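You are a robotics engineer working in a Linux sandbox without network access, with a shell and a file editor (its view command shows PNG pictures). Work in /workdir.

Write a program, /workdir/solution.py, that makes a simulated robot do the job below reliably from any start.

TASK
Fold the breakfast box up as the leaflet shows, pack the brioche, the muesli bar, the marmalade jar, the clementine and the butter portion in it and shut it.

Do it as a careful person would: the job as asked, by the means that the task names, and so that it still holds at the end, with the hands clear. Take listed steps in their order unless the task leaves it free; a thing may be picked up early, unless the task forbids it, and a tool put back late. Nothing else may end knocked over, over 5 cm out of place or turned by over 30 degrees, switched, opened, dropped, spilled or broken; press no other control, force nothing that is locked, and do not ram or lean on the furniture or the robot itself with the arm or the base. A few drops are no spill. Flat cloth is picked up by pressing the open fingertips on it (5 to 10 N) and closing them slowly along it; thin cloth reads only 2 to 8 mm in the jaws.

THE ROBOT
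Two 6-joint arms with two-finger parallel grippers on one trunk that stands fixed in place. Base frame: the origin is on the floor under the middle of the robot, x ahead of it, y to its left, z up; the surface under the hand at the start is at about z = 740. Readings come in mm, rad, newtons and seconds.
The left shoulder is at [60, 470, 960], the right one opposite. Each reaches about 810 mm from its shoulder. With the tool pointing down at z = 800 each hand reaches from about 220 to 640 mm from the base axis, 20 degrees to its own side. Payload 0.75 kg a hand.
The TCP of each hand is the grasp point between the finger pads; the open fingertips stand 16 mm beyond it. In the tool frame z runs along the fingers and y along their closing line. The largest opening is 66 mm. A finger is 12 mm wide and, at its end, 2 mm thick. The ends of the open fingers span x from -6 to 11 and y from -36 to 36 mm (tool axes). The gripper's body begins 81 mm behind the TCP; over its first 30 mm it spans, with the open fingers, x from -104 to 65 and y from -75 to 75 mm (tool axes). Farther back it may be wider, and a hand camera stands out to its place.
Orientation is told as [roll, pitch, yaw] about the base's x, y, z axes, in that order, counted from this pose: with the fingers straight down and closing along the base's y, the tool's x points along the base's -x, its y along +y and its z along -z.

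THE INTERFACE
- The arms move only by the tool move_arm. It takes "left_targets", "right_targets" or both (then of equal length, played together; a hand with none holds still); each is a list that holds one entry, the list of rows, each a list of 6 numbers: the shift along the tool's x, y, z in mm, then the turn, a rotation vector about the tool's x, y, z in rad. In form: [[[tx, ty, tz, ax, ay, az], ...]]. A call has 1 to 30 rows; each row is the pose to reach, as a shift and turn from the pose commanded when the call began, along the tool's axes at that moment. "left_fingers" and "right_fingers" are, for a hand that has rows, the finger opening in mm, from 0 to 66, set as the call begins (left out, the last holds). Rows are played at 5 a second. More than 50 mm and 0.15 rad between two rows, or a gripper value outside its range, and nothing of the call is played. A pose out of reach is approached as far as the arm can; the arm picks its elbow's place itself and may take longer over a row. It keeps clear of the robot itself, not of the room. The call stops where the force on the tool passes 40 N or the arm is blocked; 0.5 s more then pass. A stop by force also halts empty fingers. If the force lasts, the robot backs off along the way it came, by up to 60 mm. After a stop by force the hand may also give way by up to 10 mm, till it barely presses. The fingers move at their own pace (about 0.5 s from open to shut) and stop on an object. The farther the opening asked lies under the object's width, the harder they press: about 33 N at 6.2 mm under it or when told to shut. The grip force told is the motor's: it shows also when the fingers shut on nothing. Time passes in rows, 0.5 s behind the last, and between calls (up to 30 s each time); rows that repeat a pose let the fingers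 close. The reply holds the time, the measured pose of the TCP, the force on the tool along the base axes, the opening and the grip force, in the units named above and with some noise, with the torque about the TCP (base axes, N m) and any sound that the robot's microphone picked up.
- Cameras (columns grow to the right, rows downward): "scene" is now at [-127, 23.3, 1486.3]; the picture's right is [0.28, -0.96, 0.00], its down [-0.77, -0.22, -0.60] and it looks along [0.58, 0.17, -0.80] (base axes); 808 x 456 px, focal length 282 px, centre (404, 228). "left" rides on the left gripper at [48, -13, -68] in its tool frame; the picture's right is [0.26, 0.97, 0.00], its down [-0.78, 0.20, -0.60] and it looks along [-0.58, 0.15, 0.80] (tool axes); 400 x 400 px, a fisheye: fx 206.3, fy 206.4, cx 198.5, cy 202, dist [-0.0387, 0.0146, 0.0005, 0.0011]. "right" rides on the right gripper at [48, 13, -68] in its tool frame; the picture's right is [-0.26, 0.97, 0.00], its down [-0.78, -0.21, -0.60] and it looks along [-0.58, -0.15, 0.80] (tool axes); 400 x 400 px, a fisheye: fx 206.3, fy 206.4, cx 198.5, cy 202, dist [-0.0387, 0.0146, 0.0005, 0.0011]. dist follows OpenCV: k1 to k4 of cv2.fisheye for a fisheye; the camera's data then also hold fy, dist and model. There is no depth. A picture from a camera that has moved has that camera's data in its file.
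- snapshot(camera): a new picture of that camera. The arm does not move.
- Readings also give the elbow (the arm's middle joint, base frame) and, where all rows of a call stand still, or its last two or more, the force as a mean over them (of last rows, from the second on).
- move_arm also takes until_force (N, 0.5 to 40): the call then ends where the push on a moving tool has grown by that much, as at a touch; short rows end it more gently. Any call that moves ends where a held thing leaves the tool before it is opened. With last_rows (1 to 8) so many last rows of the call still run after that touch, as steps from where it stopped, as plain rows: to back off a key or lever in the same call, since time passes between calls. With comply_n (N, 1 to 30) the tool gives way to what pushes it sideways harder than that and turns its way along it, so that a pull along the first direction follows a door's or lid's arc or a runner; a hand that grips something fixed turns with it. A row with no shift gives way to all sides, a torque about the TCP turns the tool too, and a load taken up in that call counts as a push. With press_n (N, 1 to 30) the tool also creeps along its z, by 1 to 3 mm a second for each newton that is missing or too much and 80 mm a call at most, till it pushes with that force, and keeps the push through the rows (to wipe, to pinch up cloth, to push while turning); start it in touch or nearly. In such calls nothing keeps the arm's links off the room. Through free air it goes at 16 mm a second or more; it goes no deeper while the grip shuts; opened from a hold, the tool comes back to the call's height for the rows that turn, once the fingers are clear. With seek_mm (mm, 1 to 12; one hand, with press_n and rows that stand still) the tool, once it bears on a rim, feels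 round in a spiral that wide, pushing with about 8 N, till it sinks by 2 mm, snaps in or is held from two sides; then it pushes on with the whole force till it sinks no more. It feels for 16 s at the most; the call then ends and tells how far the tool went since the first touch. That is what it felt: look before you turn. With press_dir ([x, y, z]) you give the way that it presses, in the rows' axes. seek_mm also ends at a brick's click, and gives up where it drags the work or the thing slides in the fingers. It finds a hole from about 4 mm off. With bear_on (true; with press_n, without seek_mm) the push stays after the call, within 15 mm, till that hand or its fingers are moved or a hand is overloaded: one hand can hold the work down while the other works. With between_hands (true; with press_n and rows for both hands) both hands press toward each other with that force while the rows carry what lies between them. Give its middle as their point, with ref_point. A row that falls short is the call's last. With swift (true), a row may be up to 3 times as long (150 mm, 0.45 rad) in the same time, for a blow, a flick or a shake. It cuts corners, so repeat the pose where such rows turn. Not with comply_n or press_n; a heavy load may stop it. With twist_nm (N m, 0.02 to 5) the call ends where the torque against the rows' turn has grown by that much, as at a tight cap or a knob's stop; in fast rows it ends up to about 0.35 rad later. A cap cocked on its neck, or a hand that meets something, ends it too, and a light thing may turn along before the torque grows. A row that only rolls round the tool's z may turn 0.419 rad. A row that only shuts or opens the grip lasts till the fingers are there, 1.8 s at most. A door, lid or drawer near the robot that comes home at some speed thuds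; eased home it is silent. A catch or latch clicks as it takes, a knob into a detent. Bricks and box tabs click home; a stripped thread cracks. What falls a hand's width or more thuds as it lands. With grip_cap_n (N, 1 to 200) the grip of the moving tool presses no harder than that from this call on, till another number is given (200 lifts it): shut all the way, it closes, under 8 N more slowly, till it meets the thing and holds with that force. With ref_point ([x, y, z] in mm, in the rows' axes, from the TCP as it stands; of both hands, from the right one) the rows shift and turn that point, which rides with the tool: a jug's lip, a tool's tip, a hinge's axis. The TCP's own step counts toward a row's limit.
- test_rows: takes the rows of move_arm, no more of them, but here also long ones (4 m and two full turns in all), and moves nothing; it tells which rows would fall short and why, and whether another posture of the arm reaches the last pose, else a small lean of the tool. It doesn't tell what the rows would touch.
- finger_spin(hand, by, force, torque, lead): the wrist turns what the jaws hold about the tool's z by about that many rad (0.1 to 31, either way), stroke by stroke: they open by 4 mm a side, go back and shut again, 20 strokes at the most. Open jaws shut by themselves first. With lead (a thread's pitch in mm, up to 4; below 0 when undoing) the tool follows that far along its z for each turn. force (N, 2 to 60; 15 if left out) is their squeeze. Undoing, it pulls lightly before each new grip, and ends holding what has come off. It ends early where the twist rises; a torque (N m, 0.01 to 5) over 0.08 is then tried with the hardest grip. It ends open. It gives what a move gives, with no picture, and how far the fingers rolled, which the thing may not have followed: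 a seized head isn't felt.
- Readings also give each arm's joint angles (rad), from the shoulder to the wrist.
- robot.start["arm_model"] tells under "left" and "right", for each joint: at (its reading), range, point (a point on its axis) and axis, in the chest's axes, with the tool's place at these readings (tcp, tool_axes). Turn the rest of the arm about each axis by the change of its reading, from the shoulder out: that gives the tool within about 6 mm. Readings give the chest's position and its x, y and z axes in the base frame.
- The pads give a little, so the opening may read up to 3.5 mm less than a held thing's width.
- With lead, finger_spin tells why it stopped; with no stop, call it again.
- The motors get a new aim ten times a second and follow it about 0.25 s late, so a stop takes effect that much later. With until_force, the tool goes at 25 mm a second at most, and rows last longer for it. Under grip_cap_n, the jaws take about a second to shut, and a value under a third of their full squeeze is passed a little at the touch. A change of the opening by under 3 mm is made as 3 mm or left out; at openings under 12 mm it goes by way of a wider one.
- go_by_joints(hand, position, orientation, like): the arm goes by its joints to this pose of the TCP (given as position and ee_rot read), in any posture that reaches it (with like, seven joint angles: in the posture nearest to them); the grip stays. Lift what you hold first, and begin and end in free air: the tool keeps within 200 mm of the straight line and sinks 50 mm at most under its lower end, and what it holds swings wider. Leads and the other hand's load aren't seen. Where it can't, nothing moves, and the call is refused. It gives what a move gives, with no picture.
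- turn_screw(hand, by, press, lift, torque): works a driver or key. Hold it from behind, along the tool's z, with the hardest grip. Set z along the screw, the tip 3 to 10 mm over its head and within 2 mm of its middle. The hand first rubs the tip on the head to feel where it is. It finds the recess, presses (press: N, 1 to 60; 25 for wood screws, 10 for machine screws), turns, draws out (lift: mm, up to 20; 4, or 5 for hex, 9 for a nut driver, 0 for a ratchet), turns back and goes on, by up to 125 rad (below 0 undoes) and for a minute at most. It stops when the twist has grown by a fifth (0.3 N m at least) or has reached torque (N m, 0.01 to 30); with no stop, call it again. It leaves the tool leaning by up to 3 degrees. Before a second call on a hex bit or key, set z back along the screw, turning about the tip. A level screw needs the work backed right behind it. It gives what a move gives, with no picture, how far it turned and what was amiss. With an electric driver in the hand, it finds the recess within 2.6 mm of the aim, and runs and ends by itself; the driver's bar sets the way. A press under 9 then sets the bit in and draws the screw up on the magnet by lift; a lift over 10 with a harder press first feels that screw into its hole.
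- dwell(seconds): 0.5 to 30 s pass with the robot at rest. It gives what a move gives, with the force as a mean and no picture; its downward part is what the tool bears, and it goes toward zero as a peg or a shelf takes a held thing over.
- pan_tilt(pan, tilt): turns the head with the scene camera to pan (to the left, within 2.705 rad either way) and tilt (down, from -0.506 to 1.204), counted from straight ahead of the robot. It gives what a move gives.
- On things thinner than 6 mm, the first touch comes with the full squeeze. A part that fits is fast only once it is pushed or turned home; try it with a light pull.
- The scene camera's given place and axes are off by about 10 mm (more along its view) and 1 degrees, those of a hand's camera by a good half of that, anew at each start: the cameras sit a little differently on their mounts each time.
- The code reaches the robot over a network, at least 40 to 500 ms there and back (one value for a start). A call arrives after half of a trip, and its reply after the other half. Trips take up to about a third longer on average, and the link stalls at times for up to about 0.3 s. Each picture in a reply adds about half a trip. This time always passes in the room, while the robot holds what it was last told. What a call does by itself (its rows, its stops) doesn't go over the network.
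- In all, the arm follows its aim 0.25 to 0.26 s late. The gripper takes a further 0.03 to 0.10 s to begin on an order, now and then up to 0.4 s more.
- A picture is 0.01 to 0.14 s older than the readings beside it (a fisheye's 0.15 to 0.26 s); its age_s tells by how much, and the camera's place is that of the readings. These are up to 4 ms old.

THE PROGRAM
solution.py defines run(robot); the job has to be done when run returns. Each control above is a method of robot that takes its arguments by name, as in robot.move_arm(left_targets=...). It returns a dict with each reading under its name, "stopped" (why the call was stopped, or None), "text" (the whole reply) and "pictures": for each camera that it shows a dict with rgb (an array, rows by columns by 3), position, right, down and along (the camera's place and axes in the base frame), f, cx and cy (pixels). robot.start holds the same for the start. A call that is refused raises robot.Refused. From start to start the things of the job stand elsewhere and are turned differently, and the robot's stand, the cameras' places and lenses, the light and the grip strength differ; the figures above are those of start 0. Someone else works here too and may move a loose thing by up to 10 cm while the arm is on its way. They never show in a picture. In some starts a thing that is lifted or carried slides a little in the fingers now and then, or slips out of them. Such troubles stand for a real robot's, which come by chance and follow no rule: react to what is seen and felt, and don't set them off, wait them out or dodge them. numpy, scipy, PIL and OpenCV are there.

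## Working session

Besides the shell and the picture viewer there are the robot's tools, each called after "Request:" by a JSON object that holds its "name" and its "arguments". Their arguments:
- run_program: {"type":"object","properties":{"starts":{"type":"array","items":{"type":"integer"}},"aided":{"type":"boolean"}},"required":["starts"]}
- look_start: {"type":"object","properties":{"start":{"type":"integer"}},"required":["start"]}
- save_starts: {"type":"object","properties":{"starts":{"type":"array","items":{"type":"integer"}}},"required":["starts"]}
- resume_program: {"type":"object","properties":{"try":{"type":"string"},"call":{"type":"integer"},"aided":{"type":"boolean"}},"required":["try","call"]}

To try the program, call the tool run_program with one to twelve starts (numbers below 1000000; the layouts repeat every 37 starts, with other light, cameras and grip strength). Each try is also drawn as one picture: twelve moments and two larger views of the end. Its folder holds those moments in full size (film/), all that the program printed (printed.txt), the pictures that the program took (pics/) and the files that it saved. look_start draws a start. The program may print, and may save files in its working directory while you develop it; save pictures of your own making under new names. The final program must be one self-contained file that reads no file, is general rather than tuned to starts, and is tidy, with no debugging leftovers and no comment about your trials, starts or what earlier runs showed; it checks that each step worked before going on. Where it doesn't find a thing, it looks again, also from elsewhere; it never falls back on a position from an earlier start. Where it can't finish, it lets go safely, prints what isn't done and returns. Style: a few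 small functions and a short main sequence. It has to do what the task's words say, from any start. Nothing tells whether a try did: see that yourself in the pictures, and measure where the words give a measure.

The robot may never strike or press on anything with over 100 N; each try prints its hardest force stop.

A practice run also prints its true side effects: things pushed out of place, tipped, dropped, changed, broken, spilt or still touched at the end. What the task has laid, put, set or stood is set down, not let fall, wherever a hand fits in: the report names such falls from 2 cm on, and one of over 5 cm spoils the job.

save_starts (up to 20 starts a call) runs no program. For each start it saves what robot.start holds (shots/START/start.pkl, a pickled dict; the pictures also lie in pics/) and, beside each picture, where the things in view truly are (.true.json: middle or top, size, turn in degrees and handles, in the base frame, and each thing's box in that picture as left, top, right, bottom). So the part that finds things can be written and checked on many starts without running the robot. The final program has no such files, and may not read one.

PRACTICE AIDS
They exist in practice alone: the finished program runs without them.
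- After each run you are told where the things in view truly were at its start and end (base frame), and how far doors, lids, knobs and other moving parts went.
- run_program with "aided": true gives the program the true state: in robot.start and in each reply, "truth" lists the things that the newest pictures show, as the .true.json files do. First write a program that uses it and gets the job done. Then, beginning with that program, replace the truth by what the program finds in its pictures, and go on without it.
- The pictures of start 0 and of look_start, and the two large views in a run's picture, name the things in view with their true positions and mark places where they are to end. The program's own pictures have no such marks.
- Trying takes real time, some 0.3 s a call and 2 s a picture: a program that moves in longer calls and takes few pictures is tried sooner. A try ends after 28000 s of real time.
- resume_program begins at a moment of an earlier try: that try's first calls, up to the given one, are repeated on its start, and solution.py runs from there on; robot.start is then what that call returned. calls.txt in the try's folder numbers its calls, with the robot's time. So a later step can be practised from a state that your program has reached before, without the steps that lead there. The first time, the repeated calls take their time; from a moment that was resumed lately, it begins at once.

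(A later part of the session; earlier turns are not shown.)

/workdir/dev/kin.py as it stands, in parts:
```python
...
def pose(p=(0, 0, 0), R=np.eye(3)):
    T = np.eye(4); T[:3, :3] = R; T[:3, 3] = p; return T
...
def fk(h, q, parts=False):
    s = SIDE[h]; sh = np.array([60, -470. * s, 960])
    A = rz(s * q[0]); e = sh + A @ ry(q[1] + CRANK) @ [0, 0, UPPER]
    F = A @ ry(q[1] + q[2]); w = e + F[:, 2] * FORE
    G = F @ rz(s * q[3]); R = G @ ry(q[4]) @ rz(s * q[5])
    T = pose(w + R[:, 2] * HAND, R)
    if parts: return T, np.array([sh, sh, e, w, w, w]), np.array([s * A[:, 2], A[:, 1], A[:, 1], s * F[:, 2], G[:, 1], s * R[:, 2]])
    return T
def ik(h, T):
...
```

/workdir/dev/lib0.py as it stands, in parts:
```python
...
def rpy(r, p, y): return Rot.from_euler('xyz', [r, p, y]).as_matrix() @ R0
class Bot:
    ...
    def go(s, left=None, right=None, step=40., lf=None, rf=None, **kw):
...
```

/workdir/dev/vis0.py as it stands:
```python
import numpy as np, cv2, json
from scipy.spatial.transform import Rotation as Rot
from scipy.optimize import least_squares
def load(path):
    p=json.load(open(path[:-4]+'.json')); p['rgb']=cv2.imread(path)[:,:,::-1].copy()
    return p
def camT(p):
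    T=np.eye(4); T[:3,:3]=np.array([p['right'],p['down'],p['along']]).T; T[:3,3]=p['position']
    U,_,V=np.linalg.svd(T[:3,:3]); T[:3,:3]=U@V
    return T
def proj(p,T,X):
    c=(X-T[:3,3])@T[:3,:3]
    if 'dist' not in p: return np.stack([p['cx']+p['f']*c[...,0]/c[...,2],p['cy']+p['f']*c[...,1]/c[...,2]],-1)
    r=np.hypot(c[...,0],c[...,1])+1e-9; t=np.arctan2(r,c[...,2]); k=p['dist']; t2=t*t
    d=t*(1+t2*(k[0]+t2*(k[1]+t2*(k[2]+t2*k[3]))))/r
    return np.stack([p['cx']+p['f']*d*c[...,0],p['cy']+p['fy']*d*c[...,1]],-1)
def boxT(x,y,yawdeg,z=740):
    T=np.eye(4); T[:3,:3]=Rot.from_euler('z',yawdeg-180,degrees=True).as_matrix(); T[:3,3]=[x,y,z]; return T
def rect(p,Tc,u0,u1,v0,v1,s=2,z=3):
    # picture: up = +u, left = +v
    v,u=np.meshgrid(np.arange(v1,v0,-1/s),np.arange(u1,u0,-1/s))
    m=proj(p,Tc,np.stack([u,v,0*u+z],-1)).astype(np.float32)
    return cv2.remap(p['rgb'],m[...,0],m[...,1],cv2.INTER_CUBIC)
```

Request:
{"name": "run_program", "arguments": {"starts": [12,11,26], "aided": true}}

```text
start 12: the program ran to its end; ended at 350 s after 156 calls; force stops 0; side effects: none; picture: runs/005_start12/film.png
truly, at the start (base frame, mm): breakfast box middle [323.0, -70.0, 741.0], turned -174.0 degrees; brioche middle [386.0, 334.0, 757.0], turned -118.0 degrees; breakfast box inside top [323.0, -72.0, 743.0], turned -174.0 degrees; muesli bar middle [596.0, 299.0, 749.0], turned 87.0 degrees; marmalade jar middle [608.0, 126.0, 760.0], turned 90.0 degrees; clementine middle [518.0, 130.0, 759.0], turned 10.0 degrees; butter portion middle [489.0, 202.0, 748.0], turned 21.0 degrees; breakfast box back wall middle [337.0, -195.0, 741.0], turned to -0.0 degrees (shut 90.0, open 0.0); breakfast box left side middle [453.0, -56.0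, 741.0], turned to 0.0 degrees (shut 90.0, open 0.0); breakfast box front wall middle [309.0, 55.0, 741.0], turned to -0.0 degrees (shut 90.0, open 0.0); breakfast box right side middle [193.0, -85.0, 741.0], turned to 0.0 degrees (shut 90.0, open 0.0); breakfast box left back ear middle [466.0, -178.0, 741.0], turned to 0.0 degrees (shut 90.0, open 0.0); breakfast box wall top middle [305.0, 87.0, 741.0], turned to -0.0 degrees (shut 90.0, open 0.0); breakfast box left front ear middle [439.0, 66.0, 741.0], turned to -0.0 degrees (shut 90.0, open 0.0); breakfast box right back ear middle [206.0, -207.0, 741.0], turned to 0.0 degrees (shut 90.0, open 0.0); breakfast box right front ear middle [180.0, 37.0, 741.0], turned to -0.0 degrees (shut 90.0, open 0.0)
truly, at the end (base frame, mm): breakfast box middle [323.0, -70.0, 741.0], turned -174.0 degrees; brioche middle [386.0, 334.0, 757.0], turned -118.0 degrees; breakfast box inside top [323.0, -72.0, 743.0], turned -174.0 degrees; muesli bar middle [596.0, 299.0, 749.0], turned 87.0 degrees; marmalade jar middle [608.0, 126.0, 760.0], turned 90.0 degrees; clementine middle [518.0, 130.0, 759.0], turned 10.0 degrees; butter portion middle [489.0, 202.0, 748.0], turned 21.0 degrees; breakfast box lid flap middle [362.0, -430.0, 741.0], turned to 0.0 degrees (shut 90.0, open 0.0); breakfast box lid middle [350.0, -315.0, 741.0], turned to 0.0 degrees (shut 90.0, open 0.0); breakfast box right lid wing middle [231.0, -332.0, 741.0], turned to 0.0 degrees (shut 90.0, open 0.0); name card middle [346.0, 697.0, 766.0], turned -89.0 degrees; name card middle [298.0, 696.0, 766.0], turned -89.0 degrees; breakfast box left lid wing middle [469.0, -306.0, 741.0], turned to 0.0 degrees (shut 90.0, open 0.0); card holder middle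 [322.0, 697.0, 748.0], turned -89.0 degrees; breakfast box back wall middle [337.0, -195.0, 741.0], turned to -0.0 degrees (shut 90.0, open 0.0); hopper lid middle [462.0, 716.0, 756.0], turned -89.0 degrees
truly, parts that move: breakfast box back wall turns from 90 (shut) to 0 (open) degrees: -0 at the start, -0 to -0 on the way, -0 at the end; breakfast box left side turns from 90 (shut) to 0 (open) degrees: 0 at the start, 0 to 0 on the way, 0 at the end; breakfast box front wall turns from 90 (shut) to 0 (open) degrees: -0 at the start, -0 to -0 on the way, -0 at the end; breakfast box right side turns from 90 (shut) to 0 (open) degrees: 0 at the start, 0 to 0 on the way, 0 at the end; breakfast box left back ear turns from 90 (shut) to 0 (open) degrees: 0 at the start, 0 to 0 on the way, 0 at the end; breakfast box wall top turns from 90 (shut) to 0 (open) degrees: -0 at the start, -0 to -0 on the way, -0 at the end; breakfast box left front ear turns from 90 (shut) to 0 (open) degrees: -0 at the start, -0 to -0 on the way, -0 at the end; breakfast box right back ear turns from 90 (shut) to 0 (open) degrees: 0 at the start, 0 to 0 on the way, 0 at the end

start 11: the program crashed; ended at 308 s after 147 calls; force stops 0; side effects: none; picture: runs/005_start11/film.png
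truly, at the start (base frame, mm): breakfast box middle [418.0, -91.0, 741.0], turned 170.0 degrees; brioche middle [334.0, 310.0, 757.0], turned -150.0 degrees; breakfast box inside top [418.0, -93.0, 743.0], turned 170.0 degrees; muesli bar middle [325.0, 193.0, 749.0], turned 157.0 degrees; marmalade jar middle [458.0, 267.0, 760.0], turned -6.0 degrees; clementine middle [586.0, 126.0, 759.0], turned -39.0 degrees; butter portion middle [232.0, 42.0, 748.0], turned -8.0 degrees; breakfast box right side middle [289.0, -69.0, 741.0], turned to 0.0 degrees (shut 90.0, open 0.0); breakfast box right back ear middle [268.0, -189.0, 741.0], turned to 0.0 degrees (shut 90.0, open 0.0); breakfast box right front ear middle [310.0, 52.0, 741.0], turned to -0.0 degrees (shut 90.0, open 0.0); breakfast box back wall middle [396.0, -215.0, 741.0], turned to -0.0 degrees (shut 90.0, open 0.0); breakfast box front wall middle [439.0, 33.0, 741.0], turned to -0.0 degrees (shut 90.0, open 0.0); breakfast box wall top middle [445.0, 65.0, 741.0], turned to -0.0 degrees (shut 90.0, open 0.0); breakfast box inner wall middle [450.0, 96.0, 741.0], turned to -0.0 degrees (shut 90.0, open 0.0); breakfast box left side middle [547.0, -113.0, 741.0], turned to 0.0 degrees (shut 90.0, open 0.0); breakfast box left back ear middle [526.0, -234.0, 741.0], turned to 0.0 degrees (shut 90.0, open 0.0)
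truly, at the end (base frame, mm): breakfast box middle [418.0, -91.0, 741.0], turned 170.0 degrees; brioche middle [334.0, 310.0, 757.0], turned -150.0 degrees; breakfast box inside top [418.0, -93.0, 743.0], turned 170.0 degrees; muesli bar middle [325.0, 193.0, 749.0], turned 157.0 degrees; marmalade jar middle [458.0, 267.0, 760.0], turned -6.0 degrees; clementine middle [586.0, 126.0, 759.0], turned -39.0 degrees; butter portion middle [232.0, 42.0, 748.0], turned -8.0 degrees; breakfast box wall top middle [445.0, 65.0, 741.0], turned to -0.0 degrees (shut 90.0, open 0.0); breakfast box front wall middle [439.0, 33.0, 741.0], turned to -0.0 degrees (shut 90.0, open 0.0); breakfast box inner wall middle [450.0, 96.0, 741.0], turned to -0.0 degrees (shut 90.0, open 0.0); breakfast box left front ear middle [567.0, 8.0, 741.0], turned to -0.0 degrees (shut 90.0, open 0.0); breakfast box right front ear middle [310.0, 52.0, 741.0], turned to -0.0 degrees (shut 90.0, open 0.0); breakfast box left side middle [547.0, -113.0, 741.0], turned to 0.0 degrees (shut 90.0, open 0.0); breakfast box right side middle [289.0, -69.0, 741.0], turned to 0.0 degrees (shut 90.0, open 0.0); breakfast box back wall middle [396.0, -215.0, 741.0], turned to -0.0 degrees (shut 90.0, open 0.0); name card middle [306.0, 672.0, 766.0], turned -85.0 degrees
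truly, parts that move: breakfast box right side turns from 90 (shut) to 0 (open) degrees: 0 at the start, 0 to 0 on the way, 0 at the end; breakfast box right back ear turns from 90 (shut) to 0 (open) degrees: 0 at the start, 0 to 0 on the way, 0 at the end; breakfast box right front ear turns from 90 (shut) to 0 (open) degrees: -0 at the start, -0 to -0 on the way, -0 at the end; breakfast box back wall turns from 90 (shut) to 0 (open) degrees: -0 at the start, -0 to -0 on the way, -0 at the end; breakfast box front wall turns from 90 (shut) to 0 (open) degrees: -0 at the start, -0 to -0 on the way, -0 at the end; breakfast box wall top turns from 90 (shut) to 0 (open) degrees: -0 at the start, -0 to -0 on the way, -0 at the end; breakfast box inner wall turns from 90 (shut) to 0 (open) degrees: -0 at the start, -0 to -0 on the way, -0 at the end; breakfast box left side turns from 90 (shut) to 0 (open) degrees: 0 at the start, 0 to 0 on the way, 0 at the end
Traceback (most recent call last):
  File "solution.py", line 97, in run
    b.go(**{h: [(P[:3, 3], P[:3, :3]) for P in [fk(h, q0 + (q1 - q0) * k / 8) for k in range(1, 9)]]})
                                                            ~~~^~~~
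TypeError: unsupported operand type(s) for -: 'float' and 'NoneType'

start 26: the program ran to its end; ended at 283 s after 147 calls; force stops 0; side effects: none; picture: runs/005_start26/film.png
truly, at the start (base frame, mm): breakfast box middle [423.0, -117.0, 741.0], turned 168.0 degrees; brioche middle [413.0, 219.0, 757.0], turned -7.0 degrees; breakfast box inside top [422.0, -119.0, 743.0], turned 168.0 degrees; muesli bar middle [411.0, 337.0, 749.0], turned 127.0 degrees; marmalade jar middle [664.0, 177.0, 760.0], turned 74.0 degrees; clementine middle [554.0, 393.0, 759.0], turned 70.0 degrees; butter portion middle [271.0, 197.0, 748.0], turned 11.0 degrees; breakfast box right side middle [295.0, -90.0, 741.0], turned to 0.0 degrees (shut 90.0, open 0.0); breakfast box right front ear middle [320.0, 30.0, 741.0], turned to -0.0 degrees (shut 90.0, open 0.0); breakfast box right back ear middle [270.0, -210.0, 741.0], turned to 0.0 degrees (shut 90.0, open 0.0); breakfast box front wall middle [449.0, 6.0, 741.0], turned to -0.0 degrees (shut 90.0, open 0.0); breakfast box wall top middle [455.0, 38.0, 741.0], turned to -0.0 degrees (shut 90.0, open 0.0); breakfast box back wall middle [397.0, -240.0, 741.0], turned to -0.0 degrees (shut 90.0, open 0.0); breakfast box inner wall middle [462.0, 69.0, 741.0], turned to -0.0 degrees (shut 90.0, open 0.0); breakfast box right lid wing middle [254.0, -337.0, 741.0], turned to 0.0 degrees (shut 90.0, open 0.0); breakfast box left side middle [551.0, -144.0, 741.0], turned to 0.0 degrees (shut 90.0, open 0.0)
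truly, at the end (base frame, mm): breakfast box middle [423.0, -117.0, 741.0], turned 168.0 degrees; brioche middle [413.0, 219.0, 757.0], turned -7.0 degrees; breakfast box inside top [422.0, -119.0, 743.0], turned 168.0 degrees; muesli bar middle [411.0, 337.0, 749.0], turned 127.0 degrees; marmalade jar middle [664.0, 177.0, 760.0], turned 74.0 degrees; clementine middle [554.0, 393.0, 759.0], turned 70.0 degrees; butter portion middle [271.0, 197.0, 748.0], turned 11.0 degrees; breakfast box inner wall middle [462.0, 69.0, 741.0], turned to -0.0 degrees (shut 90.0, open 0.0); breakfast box wall top middle [455.0, 38.0, 741.0], turned to -0.0 degrees (shut 90.0, open 0.0); breakfast box right front ear middle [320.0, 30.0, 741.0], turned to -0.0 degrees (shut 90.0, open 0.0); breakfast box front wall middle [449.0, 6.0, 741.0], turned to -0.0 degrees (shut 90.0, open 0.0); breakfast box lid flap middle [348.0, -471.0, 741.0], turned to 0.0 degrees (shut 90.0, open 0.0); breakfast box left front ear middle [576.0, -24.0, 741.0], turned to -0.0 degrees (shut 90.0, open 0.0); breakfast box lid middle [372.0, -358.0, 741.0], turned to 0.0 degrees (shut 90.0, open 0.0); breakfast box right lid wing middle [254.0, -337.0, 741.0], turned to 0.0 degrees (shut 90.0, open 0.0); breakfast box right side middle [295.0, -90.0, 741.0], turned to 0.0 degrees (shut 90.0, open 0.0)
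truly, parts that move: breakfast box right side turns from 90 (shut) to 0 (open) degrees: 0 at the start, 0 to 0 on the way, 0 at the end; breakfast box right front ear turns from 90 (shut) to 0 (open) degrees: -0 at the start, -0 to -0 on the way, -0 at the end; breakfast box right back ear turns from 90 (shut) to 0 (open) degrees: 0 at the start, 0 to 0 on the way, 0 at the end; breakfast box front wall turns from 90 (shut) to 0 (open) degrees: -0 at the start, -0 to -0 on the way, -0 at the end; breakfast box wall top turns from 90 (shut) to 0 (open) degrees: -0 at the start, -0 to -0 on the way, -0 at the end; breakfast box back wall turns from 90 (shut) to 0 (open) degrees: -0 at the start, -0 to -0 on the way, -0 at the end; breakfast box inner wall turns from 90 (shut) to 0 (open) degrees: -0 at the start, -0 to -0 on the way, -0 at the end; breakfast box right lid wing turns from 90 (shut) to 0 (open) degrees: 0 at the start, 0 to 0 on the way, 0 at the end
```

```bash
cd /workdir; ls -la runs/*/log.pkl
```

```text
-rw-r--r-- 1 agent agent 23164417 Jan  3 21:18 runs/005_start12/log.pkl
-rw-r--r-- 1 agent agent 23164409 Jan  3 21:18 runs/005_start26/log.pkl
```

```bash
cd /workdir; cat > dev/flatfit.py <<'E'
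from vis0 import *
from scipy.ndimage import map_coordinates
ch=[[(0,217.7),(40,217.7)],[(41,220.7),(73,220.7)],[(74,217.7),(95.9,217.7),(98.7,161.5)],[(105,153.3),(147.6,153.3),(157.7,133.2),(157.7,93.2)],[(159.6,93.2),(159.6,-93.2)],[(157.7,-93.2),(157.7,-133.2),(147.6,-153.3),(105,-153.3)],
 [(99,-160.3),(118,-169.7),(135,-192.3),(147,-216.2),(147,-311.7),(97,-331.6)],[(92.5,-337.6),(80.5,-387.8),(0,-387.8)]]
S=[(np.array(a),np.array(b)) for c in ch for a,b in zip(c,c[1:])]; S+=[(b*[-1,1],a*[-1,1]) for a,b in S]
P=[];D=[]
for a,b in S:
    n=max(2,int(np.linalg.norm(a-b)/3)); t=(np.arange(n)+.5)/n; P.append(a+t[:,None]*(b-a)); D.append(np.tile((b-a)/np.linalg.norm(b-a),(n,1)))
FP=np.c_[np.vstack(P),np.full(sum(map(len,P)),3.)]; FD=np.c_[np.vstack(D),np.zeros(len(FP))]; FO=np.c_[-FD[:,1],FD[:,0],0*FD[:,0]]
def ex(T,d):
    A=np.eye(4);A[:3,:3]=Rot.from_rotvec(d[3:]/200).as_matrix();A[:3,3]=d[:3]; return T@A
def flatmatch(p,im,T,rng):
    P=FP.copy(); P[((T[:3,3]-P)*FO).sum(1)>0,2]=0
    a=proj(p,T,P); o=proj(p,T,P+FO)-a; t=proj(p,T,P+FD)-a; t/=np.linalg.norm(t,axis=1)[:,None]
    n=np.c_[-t[:,1],t[:,0]]; n*=np.sign((n*o).sum(1))[:,None]
    s=np.arange(-rng-2,rng+2.01,.25); q=(a[:,None]+n[:,None]*s[None,:,None]).astype(np.float32)
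    c=np.stack([map_coordinates(im[...,k],[q[...,1],q[...,0]],order=1) for k in range(3)],-1)
    ch=(c[...,0]-c[...,2])/(c.sum(-1)+10); bl=c[...,2]
    g=(bl[:,12:-4]-bl[:,4:-12])*((ch[:,:-16]-ch[:,16:])>.06)*(c[:,16:].sum(-1)>150)
    k=g.argmax(1); ok=(g.max(1)>8)&(k>0)&(k<g.shape[1]-1)
    return P[ok],(a+n*s[8:-8][k][:,None])[ok],n[ok]
def flatfit(p,T,rs=(30,20,10,4,3)):
    im=cv2.GaussianBlur(p['rgb'].astype(np.float32),(0,0),.7)
    for rng in rs:
        P,q,n=flatmatch(p,im,T,rng)
        s=least_squares(lambda d:np.r_[((proj(p,ex(T,d),P)-q)*n).sum(1),d*.02*rng],np.zeros(6),loss='cauchy',f_scale=max(.5,rng/6),max_nfev=15); T=ex(T,s.x)
    return T,len(P),np.median(np.abs(s.fun)),(P,q,n)
E
cat > dev/armfit.py <<'E'
import sys; sys.path.insert(0,'dev')
from flatfit import *; from kin import *; from lib0 import *
np.set_printoptions(suppress=True,precision=2,linewidth=200)
out={}
for s in (12,26):
    log=pickle.load(open(f'runs/005_start{s}/log.pkl','rb'))
    for e in log:
        if e['tag']!='pose': continue
        B=boxT(*e['box']['centre'][:2],e['box']['yaw']); h=e['h']
        T0=np.linalg.inv(B)@camT(e['pic']); T,n,m,M=flatfit(e['pic'],T0)
        Tr=pose(e['r'][h+'_position'],rpy(*e['r'][h+'_ee_rot']))
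        out.setdefault((s,h),[]).append(dict(B=B,cam=B@T,rep=camT(e['pic']),read=Tr,n=n,m=m,M=M,cmd=pose(*e['cmd'][h]),F=e['r'][h+'_contact_force'],pic={k:v for k,v in e['pic'].items() if k!='rgb'}))
pickle.dump(out,open('dev/armdata.pkl','wb'))
for k,v in out.items():
    print(k,[(e['n'],round(float(e['m']),2)) for e in v])
for e in out[12,'right']: print(ik('right',e['read']),(ik('right',e['read'])-ik('right',e['cmd']))*1000//1,e['cam'][:3,3]-e['rep'][:3,3],e['F'])
E
python3 dev/armfit.py
```

```text
(12, 'left') [(427, 0.24), (202, 0.24), (408, 0.24), (330, 0.02), (447, 0.24), (376, 0.24), (285, 0.23), (401, 0.02), (392, 0.24), (441, 0.2), (359, 0.24), (346, 0.24), (239, 0.24), (385, 0.24), (451, 0.01), (427, 0.24), (306, 0.24), (433, 0.01), (336, 0.24), (204, 0.21)]
(12, 'right') [(235, 0.22), (246, 0.24), (340, 0.02), (243, 0.08), (377, 0.22), (274, 0.22), (388, 0.02), (307, 0.24), (285, 0.24), (291, 0.23), (281, 0.24), (224, 0.24), (300, 0.24), (363, 0.23), (317, 0.24), (186, 0.22), (338, 0.23), (373, 0.24), (184, 0.05), (219, 0.22)]
(26, 'left') [(359, 0.24), (387, 0.24), (292, 0.24), (277, 0.05), (401, 0.23), (450, 0.01), (275, 0.22), (397, 0.01), (251, 0.22), (328, 0.24), (328, 0.24), (324, 0.24), (401, 0.23), (363, 0.23), (289, 0.03), (299, 0.24), (328, 0.24), (324, 0.24), (380, 0.25), (396, 0.01)]
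(26, 'right') [(300, 0.24), (376, 0.24), (201, 0.24), (240, 0.02), (226, 0.24), (400, 0.24), (333, 0.24), (397, 0.22), (255, 0.23), (230, 0.02), (325, 0.22), (270, 0.23), (273, 0.01), (267, 0.01), (287, 0.01), (348, 0.03), (278, 0.22), (241, 0.02), (419, 0.23), (308, 0.24)]
[ 1.06  0.34  1.74 -0.32  0.87 -1.37] [ 0. -6.  2. -6.  4.  5.] [ 1.62  6.42 -5.9 ] [-2.7, -4.6, 0.8]
[ 0.77 -0.05  2.44 -0.09  0.28 -0.12] [  2.   8.  -6.  14.  -3. -17.] [ 5.04 -0.59 -3.83] [4.1, 3.9, -2.7]
[ 0.95  0.15  2.25 -0.    0.18  2.41] [ -3. -11.  10.   8.  -3. -11.] [-3.13  0.31 -3.99] [-2.1, -3.1, 1.9]
[ 1.01  0.12  2.29 -0.78  0.23 -0.08] [ -3.   9.  -7. -12.  -3.  11.] [ 4.06  3.59 -1.81] [3.3, 5.7, -1.3]
[ 1.08  0.12  2.22 -0.8   0.67 -1.5 ] [ -4. -11.  10. -10.  -6.  11.] [-2.23  5.06 -8.36] [-1.7, -5.8, -0.6]
[ 0.51  0.59  1.51  0.6   0.96 -2.98] [ 0. -6.  5.  1. -3. -9.] [0.03 6.42 1.27] [-7.0, -2.6, 0.5]
[ 0.42 -0.18  2.57  1.21  0.62  0.87] [  4.   9.  -8.  14.   6. -18.] [-3.21 -0.64 -4.81] [4.1, 1.6, -0.5]
[0.87 0.11 2.37 0.56 0.19 1.32] [ -4.  -9.   6.  14.   0. -17.] [-1.24 -2.32 -6.06] [-2.4, -3.5, 2.5]
[ 0.9  -0.16  2.64 -0.82  0.27 -1.06] [ -1.   3.  -6. -14.  -8.   9.] [ 0.49  7.11 -3.24] [1.7, 5.1, -1.7]
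[0.75 0.22 2.22 1.67 0.54 0.03] [  5. -12.   7.  -2.  -5.  -7.] [ 1.59 -1.99 -8.28] [-4.0, -2.8, 1.4]
[ 0.64  0.15  2.08  0.37  0.69 -0.6 ] [ 2. 11.  6. 10.  0. -7.] [ 6.06 -1.07 -6.65] [-0.2, 2.0, -3.8]
[ 0.86  0.11  2.2   0.29  0.47 -0.31] [ -6.   6.  -3.  12.   2. -15.] [ 5.64 -0.08 -5.45] [5.1, 5.8, -2.5]
[0.86 0.45 1.77 0.64 0.48 1.24] [  4.  -7.   3. -14.   1.   5.] [ 0.17 -2.32 -4.56] [-4.7, -5.4, 1.8]
[ 0.46 -0.07  2.37  0.19  0.52 -2.31] [  1.   8.  -7.  27.   1. -18.] [ 1.81  4.94 -2.37] [4.9, 3.1, -1.8]
[ 0.41  0.3   1.97  0.23  0.63 -2.  ] [  3.  -5.  10.  18.  -8. -23.] [ 4.35  2.5  -3.39] [-5.3, -2.2, -0.6]
[0.77 0.3  2.1  0.86 0.49 2.73] [ -2.   7. -11.  -7.   6.   3.] [-2.43  2.87  0.26] [3.5, 3.3, -1.4]
[ 0.91  0.01  2.2  -0.4   0.68 -0.69] [-6.  4. -3.  9. -8. -5.] [ 3.9   3.53 -5.02] [3.7, 3.6, -2.5]
[ 0.34  0.25  2.43  1.89  0.76 -0.11] [ 2. -4. -8.  4.  9. -4.] [-1.61 -1.66 -8.14] [1.9, 1.5, 2.0]
[ 1.18  0.76  1.23 -0.48  1.24 -1.56] [ 0. -6.  0.  1.  4.  1.] [  1.67   4.57 -10.09] [-4.1, -8.5, 0.5]
[ 0.64  0.38  1.89  0.47  0.95 -2.41] [ 2.  9. -7. -2.  5.  0.] [ 1.57  8.26 -2.79] [6.2, 4.8, -2.2]
```

```bash
cd /workdir; cat > dev/armfit2.py <<'E'
import sys; sys.path.insert(0,'dev')
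from flatfit import *; from kin import *; from lib0 import *
np.set_printoptions(suppress=True,precision=1,linewidth=200)
out=pickle.load(open('dev/armdata.pkl','rb'))
def grav(h,q):
    T,P,A=fk(h,q,True); w=P[3]
    ms=[(0.8,P[1]+(P[2]-P[1])*.65,2),(0.75,P[2]+(w-P[2])*.6,3),(0.9,w+T[:3,:3]@[-15,0,85],6)]
    return np.array([sum(np.cross(c-P[j],[0,0,-9.81*m])@A[j] for m,c,k in ms if j<k) for j in range(6)])/1000
def run(feats,show=False):
  for (s,h),E in out.items():
    Q=[ik(h,e['read']) for e in E]; G=[grav(h,q) for q in Q]; Dq=[ik(h,e['cmd'])-q for e,q in zip(E,Q)]
    M0=np.linalg.inv(E[0]['read'])@E[0]['rep']
    def res(z):
        r=[]
        for e,q,g,d in zip(E,Q,G,Dq):
            F=dict(o=np.ones(6),g=g,s=np.tanh(g/.03),d=np.tanh(d/.003),l=q-[.7,.2,2,0,.7,0])
            dq=sum(z[6+6*i:12+6*i]*F[f] for i,f in enumerate(feats))/1000
            T=fk(h,q+dq); X=e['cam']@np.linalg.inv(ex(np.eye(4),z[:6])@M0)
            r.append(np.r_[X[:3,3]-T[:3,3],Rot.from_matrix(X[:3,:3]@T[:3,:3].T).as_rotvec()*150])
        return np.r_[np.ravel(r),z*.02]
    o=least_squares(res,np.zeros(6+6*len(feats)),loss='soft_l1'); r=o.fun[:120].reshape(-1,6)
    print(feats,s,h,'rms',r.std(0).round(2))
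    if show: print(o.x.reshape(-1,6))
for f in ['o','og','ogs','ogd']: run(f)
run('ogsd',True)
E
python3 dev/armfit2.py
```

```text
o 12 left rms [1.1 1.1 0.9 0.8 1.2 0.5]
o 12 right rms [0.6 0.9 0.6 0.4 0.4 0.3]
o 26 left rms [0.6 0.8 1.2 0.3 0.5 0.3]
o 26 right rms [0.4 0.4 0.6 0.3 0.4 0.3]
og 12 left rms [1.1 1.1 0.7 1.  0.8 0.4]
og 12 right rms [0.6 0.9 0.4 0.5 0.4 0.2]
og 26 left rms [0.6 0.7 1.2 0.3 0.4 0.3]
og 26 right rms [0.4 0.4 0.6 0.4 0.4 0.3]
ogs 12 left rms [1.1 1.1 0.7 1.1 0.8 0.4]
ogs 12 right rms [0.6 0.9 0.4 0.6 0.4 0.2]
ogs 26 left rms [0.7 0.7 1.2 0.3 0.4 0.3]
ogs 26 right rms [0.4 0.4 0.6 0.4 0.4 0.3]
ogd 12 left rms [1.3 1.1 0.7 1.  0.8 0.4]
ogd 12 right rms [0.5 0.8 0.4 0.5 0.4 0.3]
ogd 26 left rms [0.6 0.7 1.2 0.3 0.4 0.3]
ogd 26 right rms [0.4 0.4 0.6 0.4 0.4 0.3]
ogsd 12 left rms [1.2 1.1 0.7 1.  0.8 0.4]
[[  7.9   1.3  -8.   -0.1   0.9   5.9]
 [-34.   12.5 -11.1  63.8  47.7  -1.2]
 [ -0.   -1.8   2.4   2.8 -16.6  -0.8]
 [  0.   12.4 -11.1  -3.5   0.6  -1.4]
 [ -0.7  -0.4   0.5   3.9   3.5   3.1]]
ogsd 12 right rms [0.5 0.8 0.4 0.5 0.4 0.3]
[[ -0.8  -6.    7.    1.1   0.3  -6.3]
 [ -6.  -10.8   8.9  41.  -29.6  -1.2]
 [  0.    1.1  -0.2   3.8   1.4  -8.8]
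 [ -0.  -10.8   8.9   1.   -0.1   0.3]
 [  2.3   0.2  -0.    1.4   0.5   0.5]]
ogsd 26 left rms [0.7 0.7 1.2 0.3 0.4 0.3]
[[ -1.    3.3  -1.   -1.5  -0.4   8. ]
 [ 13.3   8.5  -3.  -56.5  12.   -1.6]
 [  0.   -0.3  -1.8  -8.5  -4.3   3.6]
 [ -0.    8.5  -3.    0.7   3.5  -0.3]
 [ -0.3   0.   -0.3   0.5  -0.1  -0.4]]
ogsd 26 right rms [0.4 0.4 0.6 0.4 0.4 0.3]
[[ 4.  -2.  -6.4  0.2  0.6  0.5]
 [-7.4  1.2 -6.1 19.4 18.7  0.1]
 [ 0.  -0.4  0.9 -3.9  3.9  3.3]
 [ 0.   1.2 -6.1  1.3 -1.3  1. ]
 [ 0.4 -0.1 -0.4  0.5 -1.6  0.7]]
```

```bash
cd /workdir
python3 - <<'E'
import pickle,cv2,numpy as np
log=pickle.load(open('runs/005_start26/log.pkl','rb'))
E=[e for e in log if e['tag']=='open' and e['h']=='right']
print([e['r']['right_opening'] for e in E])
ims=[]
for e in (E[3],E[1]):
    im=(255*(e['pic']['rgb'][120:,:]/255.)**.45).astype(np.uint8)
    im=cv2.resize(im,None,fx=2.5,fy=2.5,interpolation=cv2.INTER_CUBIC); ims.append(im)
cv2.imwrite('view/a.png',np.hstack(ims)[:,:,::-1])
E
```

```text
[45.0, 24.8, 6.1, 65.9]
```

View /workdir/view/a.png

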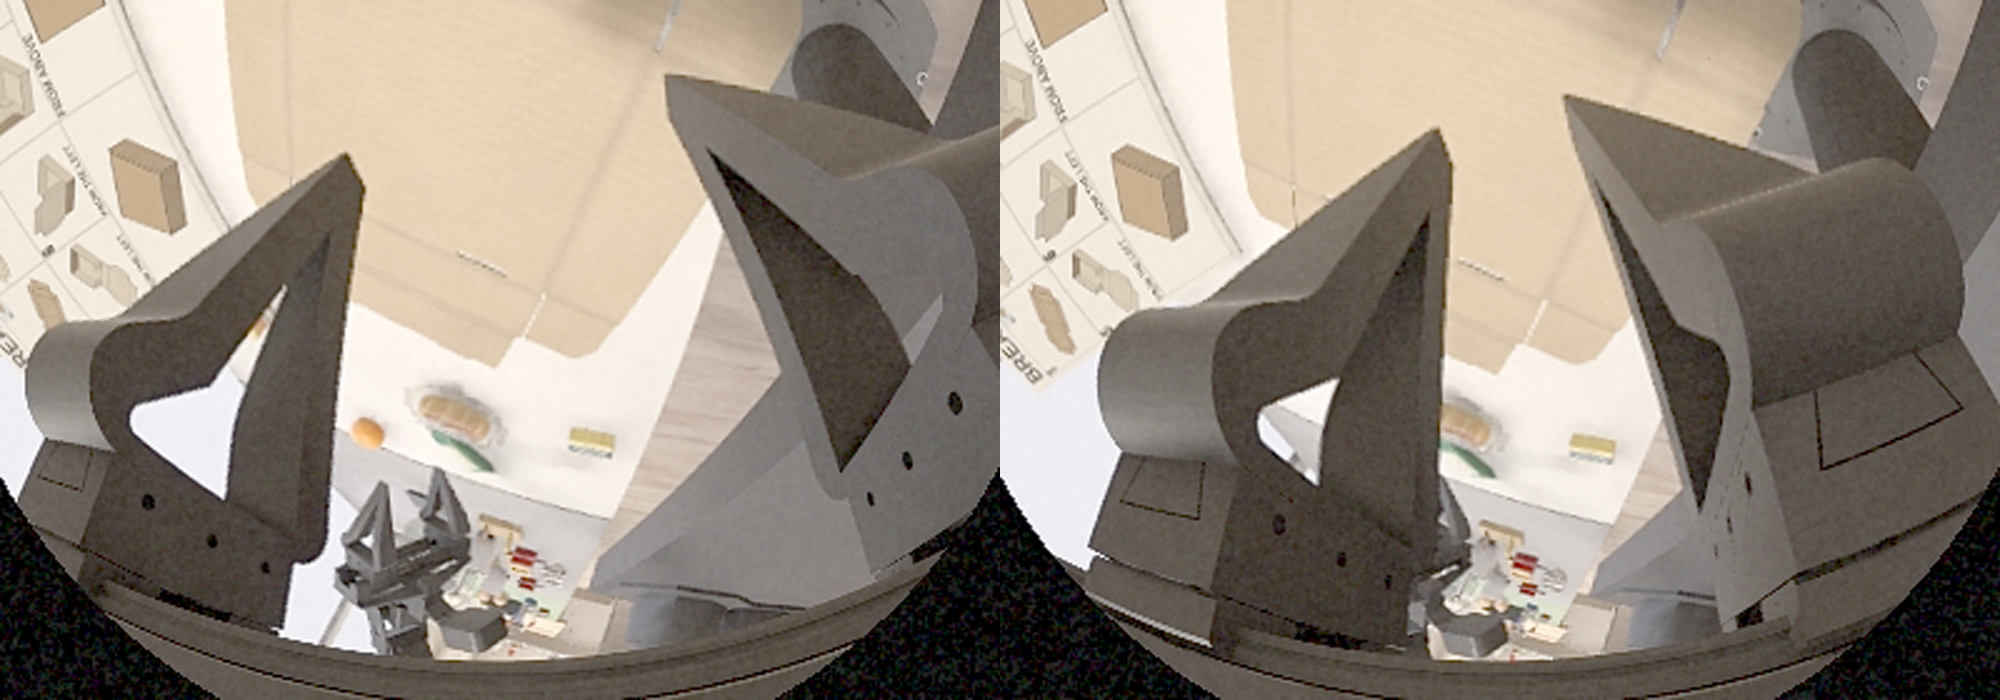

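```bash
cd /workdir; python3 - <<'E'
import sys; sys.path.insert(0,'dev')
from flatfit import *; from kin import *; from lib0 import *
np.set_printoptions(suppress=True,precision=1,linewidth=200)
E=pickle.load(open('dev/armdata.pkl','rb'))[26,'right'][0]
M=ex(np.eye(4),np.array([4,-2,-6.4,.2,.6,.5]))@np.linalg.inv(E['read'])@E['rep']; p=E['pic']
N=['A','B','apex','bottom','s1','s2','s3','corner']
O={(65.9,-1):[(347,152),(364,188),(332,230),(225,497),(148,502),(211,540),(265,567),(212,385)],
(65.9,1):[(665,73),(668,112),(706,147),(841,471),(955,403),(908,461),(870,498),(858,277)],
(24.8,-1):[(438,127),(452,165),(428,208),(318,487),(279,523),(341,560),(388,581),(338,378)],
(24.8,1):[(564,95),(570,135),(594,178),(701,508),(748,482),(729,525),(715,552),(675,325)]}
def res(z):
    X=z[6:].reshape(-1,3); r=[]
    for (o,s),q in O.items():
        q=(np.array(q)+.5)/2.5-.5+[0,120]
        r.append((proj(p,ex(M,z[:6]),(X+[0,o/2,0])*[1,s,1])-q).ravel())
    return np.r_[np.concatenate(r),z[:6]*.5]
o=least_squares(res,np.zeros(6+24)); print(o.x[:6],o.fun.std())
for n,x in zip(N,o.x[6:].reshape(-1,3)): print(n,x)
E
cat > dev/e4.py <<'E'
def run(robot):
    b = Bot(robot); log = []
    def snap(h, tag):
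        b.last = robot.dwell(seconds=0.5)
        p = robot.snapshot(camera=h)['pictures'][h]
        log.append(dict(h=h, tag=tag, pic=p, r={k: v for k, v in b.last.items() if k not in ('truth', 'pictures')}))
    b.go(left=[([330, 150, 960], rpy(0, 0, 0))], right=[([330, -20, 950], rpy(0, -0.9, 1.57))])
    for yaw in (0, -.78, -1.57, -2.35, -3.1):
        b.go(left=[([330, 150, 960], rpy(0, 0, yaw))]); snap('right', yaw)
    b.go(left=[([330, 150, 960], rpy(0, 0, yaw))]*3, lf=0); snap('right', yaw)
    print(b.last['text'])
    pickle.dump(log, open('log.pkl', 'wb'))
E
cat dev/lib0.py dev/kin.py dev/e4.py > solution.py
```

```text
[ 2.3 -0.5 -0.4 -1.1 -5.2 -0.1] 3.5670461776355884
A [ 8.2  0.5 16.4]
B [ 0.  -0.1 14.8]
apex [ 0.7  2.6 -0.7]
bottom [ -0.3   6.2 -57.3]
s1 [  8.5  10.6 -60.6]
s2 [ -4.   10.3 -60.9]
s3 [-16.4   9.9 -60.8]
corner [  7.7   7.8 -41.5]
```

Request:
{"name": "run_program", "arguments": {"starts": [26], "aided": true}}

```text
start 26: the program ran to its end; ended at 24 s after 19 calls; force stops 0; side effects: none; picture: runs/006_start26/film.png
truly, at the start (base frame, mm): breakfast box middle [423.0, -117.0, 741.0], turned 168.0 degrees; brioche middle [413.0, 219.0, 757.0], turned -7.0 degrees; breakfast box inside top [422.0, -119.0, 743.0], turned 168.0 degrees; muesli bar middle [411.0, 337.0, 749.0], turned 127.0 degrees; marmalade jar middle [664.0, 177.0, 760.0], turned 74.0 degrees; clementine middle [554.0, 393.0, 759.0], turned 70.0 degrees; butter portion middle [271.0, 197.0, 748.0], turned 11.0 degrees; breakfast box right side middle [295.0, -90.0, 741.0], turned to 0.0 degrees (shut 90.0, open 0.0); breakfast box right front ear middle [320.0, 30.0, 741.0], turned to -0.0 degrees (shut 90.0, open 0.0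); breakfast box right back ear middle [270.0, -210.0, 741.0], turned to 0.0 degrees (shut 90.0, open 0.0); breakfast box front wall middle [449.0, 6.0, 741.0], turned to -0.0 degrees (shut 90.0, open 0.0); breakfast box wall top middle [455.0, 38.0, 741.0], turned to -0.0 degrees (shut 90.0, open 0.0); breakfast box back wall middle [397.0, -240.0, 741.0], turned to -0.0 degrees (shut 90.0, open 0.0); breakfast box inner wall middle [462.0, 69.0, 741.0], turned to -0.0 degrees (shut 90.0, open 0.0); breakfast box right lid wing middle [254.0, -337.0, 741.0], turned to 0.0 degrees (shut 90.0, open 0.0); breakfast box left side middle [551.0, -144.0, 741.0], turned to 0.0 degrees (shut 90.0, open 0.0)
truly, at the end (base frame, mm): breakfast box middle [423.0, -117.0, 741.0], turned 168.0 degrees; brioche middle [413.0, 219.0, 757.0], turned -7.0 degrees; breakfast box inside top [422.0, -119.0, 743.0], turned 168.0 degrees; muesli bar middle [411.0, 337.0, 749.0], turned 127.0 degrees; marmalade jar middle [664.0, 177.0, 760.0], turned 74.0 degrees; clementine middle [554.0, 393.0, 759.0], turned 70.0 degrees; butter portion middle [271.0, 197.0, 748.0], turned 11.0 degrees; breakfast box right front ear middle [320.0, 30.0, 741.0], turned to -0.0 degrees (shut 90.0, open 0.0); breakfast box right side middle [295.0, -90.0, 741.0], turned to 0.0 degrees (shut 90.0, open 0.0); breakfast box front wall middle [449.0, 6.0, 741.0], turned to -0.0 degrees (shut 90.0, open 0.0); breakfast box wall top middle [455.0, 38.0, 741.0], turned to -0.0 degrees (shut 90.0, open 0.0); breakfast box inner wall middle [462.0, 69.0, 741.0], turned to -0.0 degrees (shut 90.0, open 0.0); breakfast box right back ear middle [270.0, -210.0, 741.0], turned to 0.0 degrees (shut 90.0, open 0.0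); breakfast box back wall middle [397.0, -240.0, 741.0], turned to -0.0 degrees (shut 90.0, open 0.0); breakfast box left front ear middle [576.0, -24.0, 741.0], turned to -0.0 degrees (shut 90.0, open 0.0); breakfast box left side middle [551.0, -144.0, 741.0], turned to 0.0 degrees (shut 90.0, open 0.0)
truly, parts that move: breakfast box right side turns from 90 (shut) to 0 (open) degrees: 0 at the start, 0 to 0 on the way, 0 at the end; breakfast box right front ear turns from 90 (shut) to 0 (open) degrees: -0 at the start, -0 to -0 on the way, -0 at the end; breakfast box right back ear turns from 90 (shut) to 0 (open) degrees: 0 at the start, 0 to 0 on the way, 0 at the end; breakfast box front wall turns from 90 (shut) to 0 (open) degrees: -0 at the start, -0 to -0 on the way, -0 at the end; breakfast box wall top turns from 90 (shut) to 0 (open) degrees: -0 at the start, -0 to -0 on the way, -0 at the end; breakfast box back wall turns from 90 (shut) to 0 (open) degrees: -0 at the start, -0 to -0 on the way, -0 at the end; breakfast box inner wall turns from 90 (shut) to 0 (open) degrees: -0 at the start, -0 to -0 on the way, -0 at the end; breakfast box right lid wing turns from 90 (shut) to 0 (open) degrees: 0 at the start, 0 to 0 on the way, 0 at the end
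time_s: 23.5
left_position: [329.7, 151.7, 960.3]
left_ee_rot: [-0.009, 0.002, -3.101]
left_contact_force: [-1.0, 1.6, -0.2]
left_mean force: [-1.49, 2.13, 0.13]
left_torque: [0.04, 0.13, 0.04]
left_opening: 0.0
left_finger_force: 17.9
left_joint angles: [0.871, 0.237, 0.0, 1.595, -0.007, 1.314, -2.229]
left_elbow: [143.0, 372.0, 1238.1]
right_position: [329.0, -19.1, 955.0]
right_ee_rot: [-0.009, -0.908, 1.583]
right_contact_force: [-1.3, -0.2, 1.4]
right_mean force: [-0.75, -0.74, 2.07]
right_torque: [-0.01, -0.1, -0.09]
right_opening: 65.9
right_finger_force: 0.1
right_joint angles: [0.829, 0.281, 0.0, 1.827, 1.161, 0.62, -1.602]
right_elbow: [154.8, -367.1, 1231.8]
chest position: [-0.1, 0.1, 960.0]
chest axes: [[1.0, 0.0, 0.0], [0.0, 1.0, 0.0], [0.0, 0.0, 1.0]]
head pan, tilt: [0.438, 0.888]
```

```bash
cd /workdir; python3 - <<'E'
import sys; sys.path.insert(0,'dev')
from flatfit import *; from kin import *; from lib0 import *
log=pickle.load(open('runs/006_start26/log.pkl','rb'))
ims=[]
for e in log:
    im=(255*(e['pic']['rgb']/255.)**.55).astype(np.uint8)[::-1,::-1][40:300,70:330]
    ims.append(cv2.resize(im,None,fx=2.3,fy=2.3,interpolation=cv2.INTER_CUBIC))
cv2.imwrite('view/a.png',np.vstack([np.hstack(ims[:3]),np.hstack(ims[3:])])[:,:,::-1])
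E
```

```text
(no output)
```

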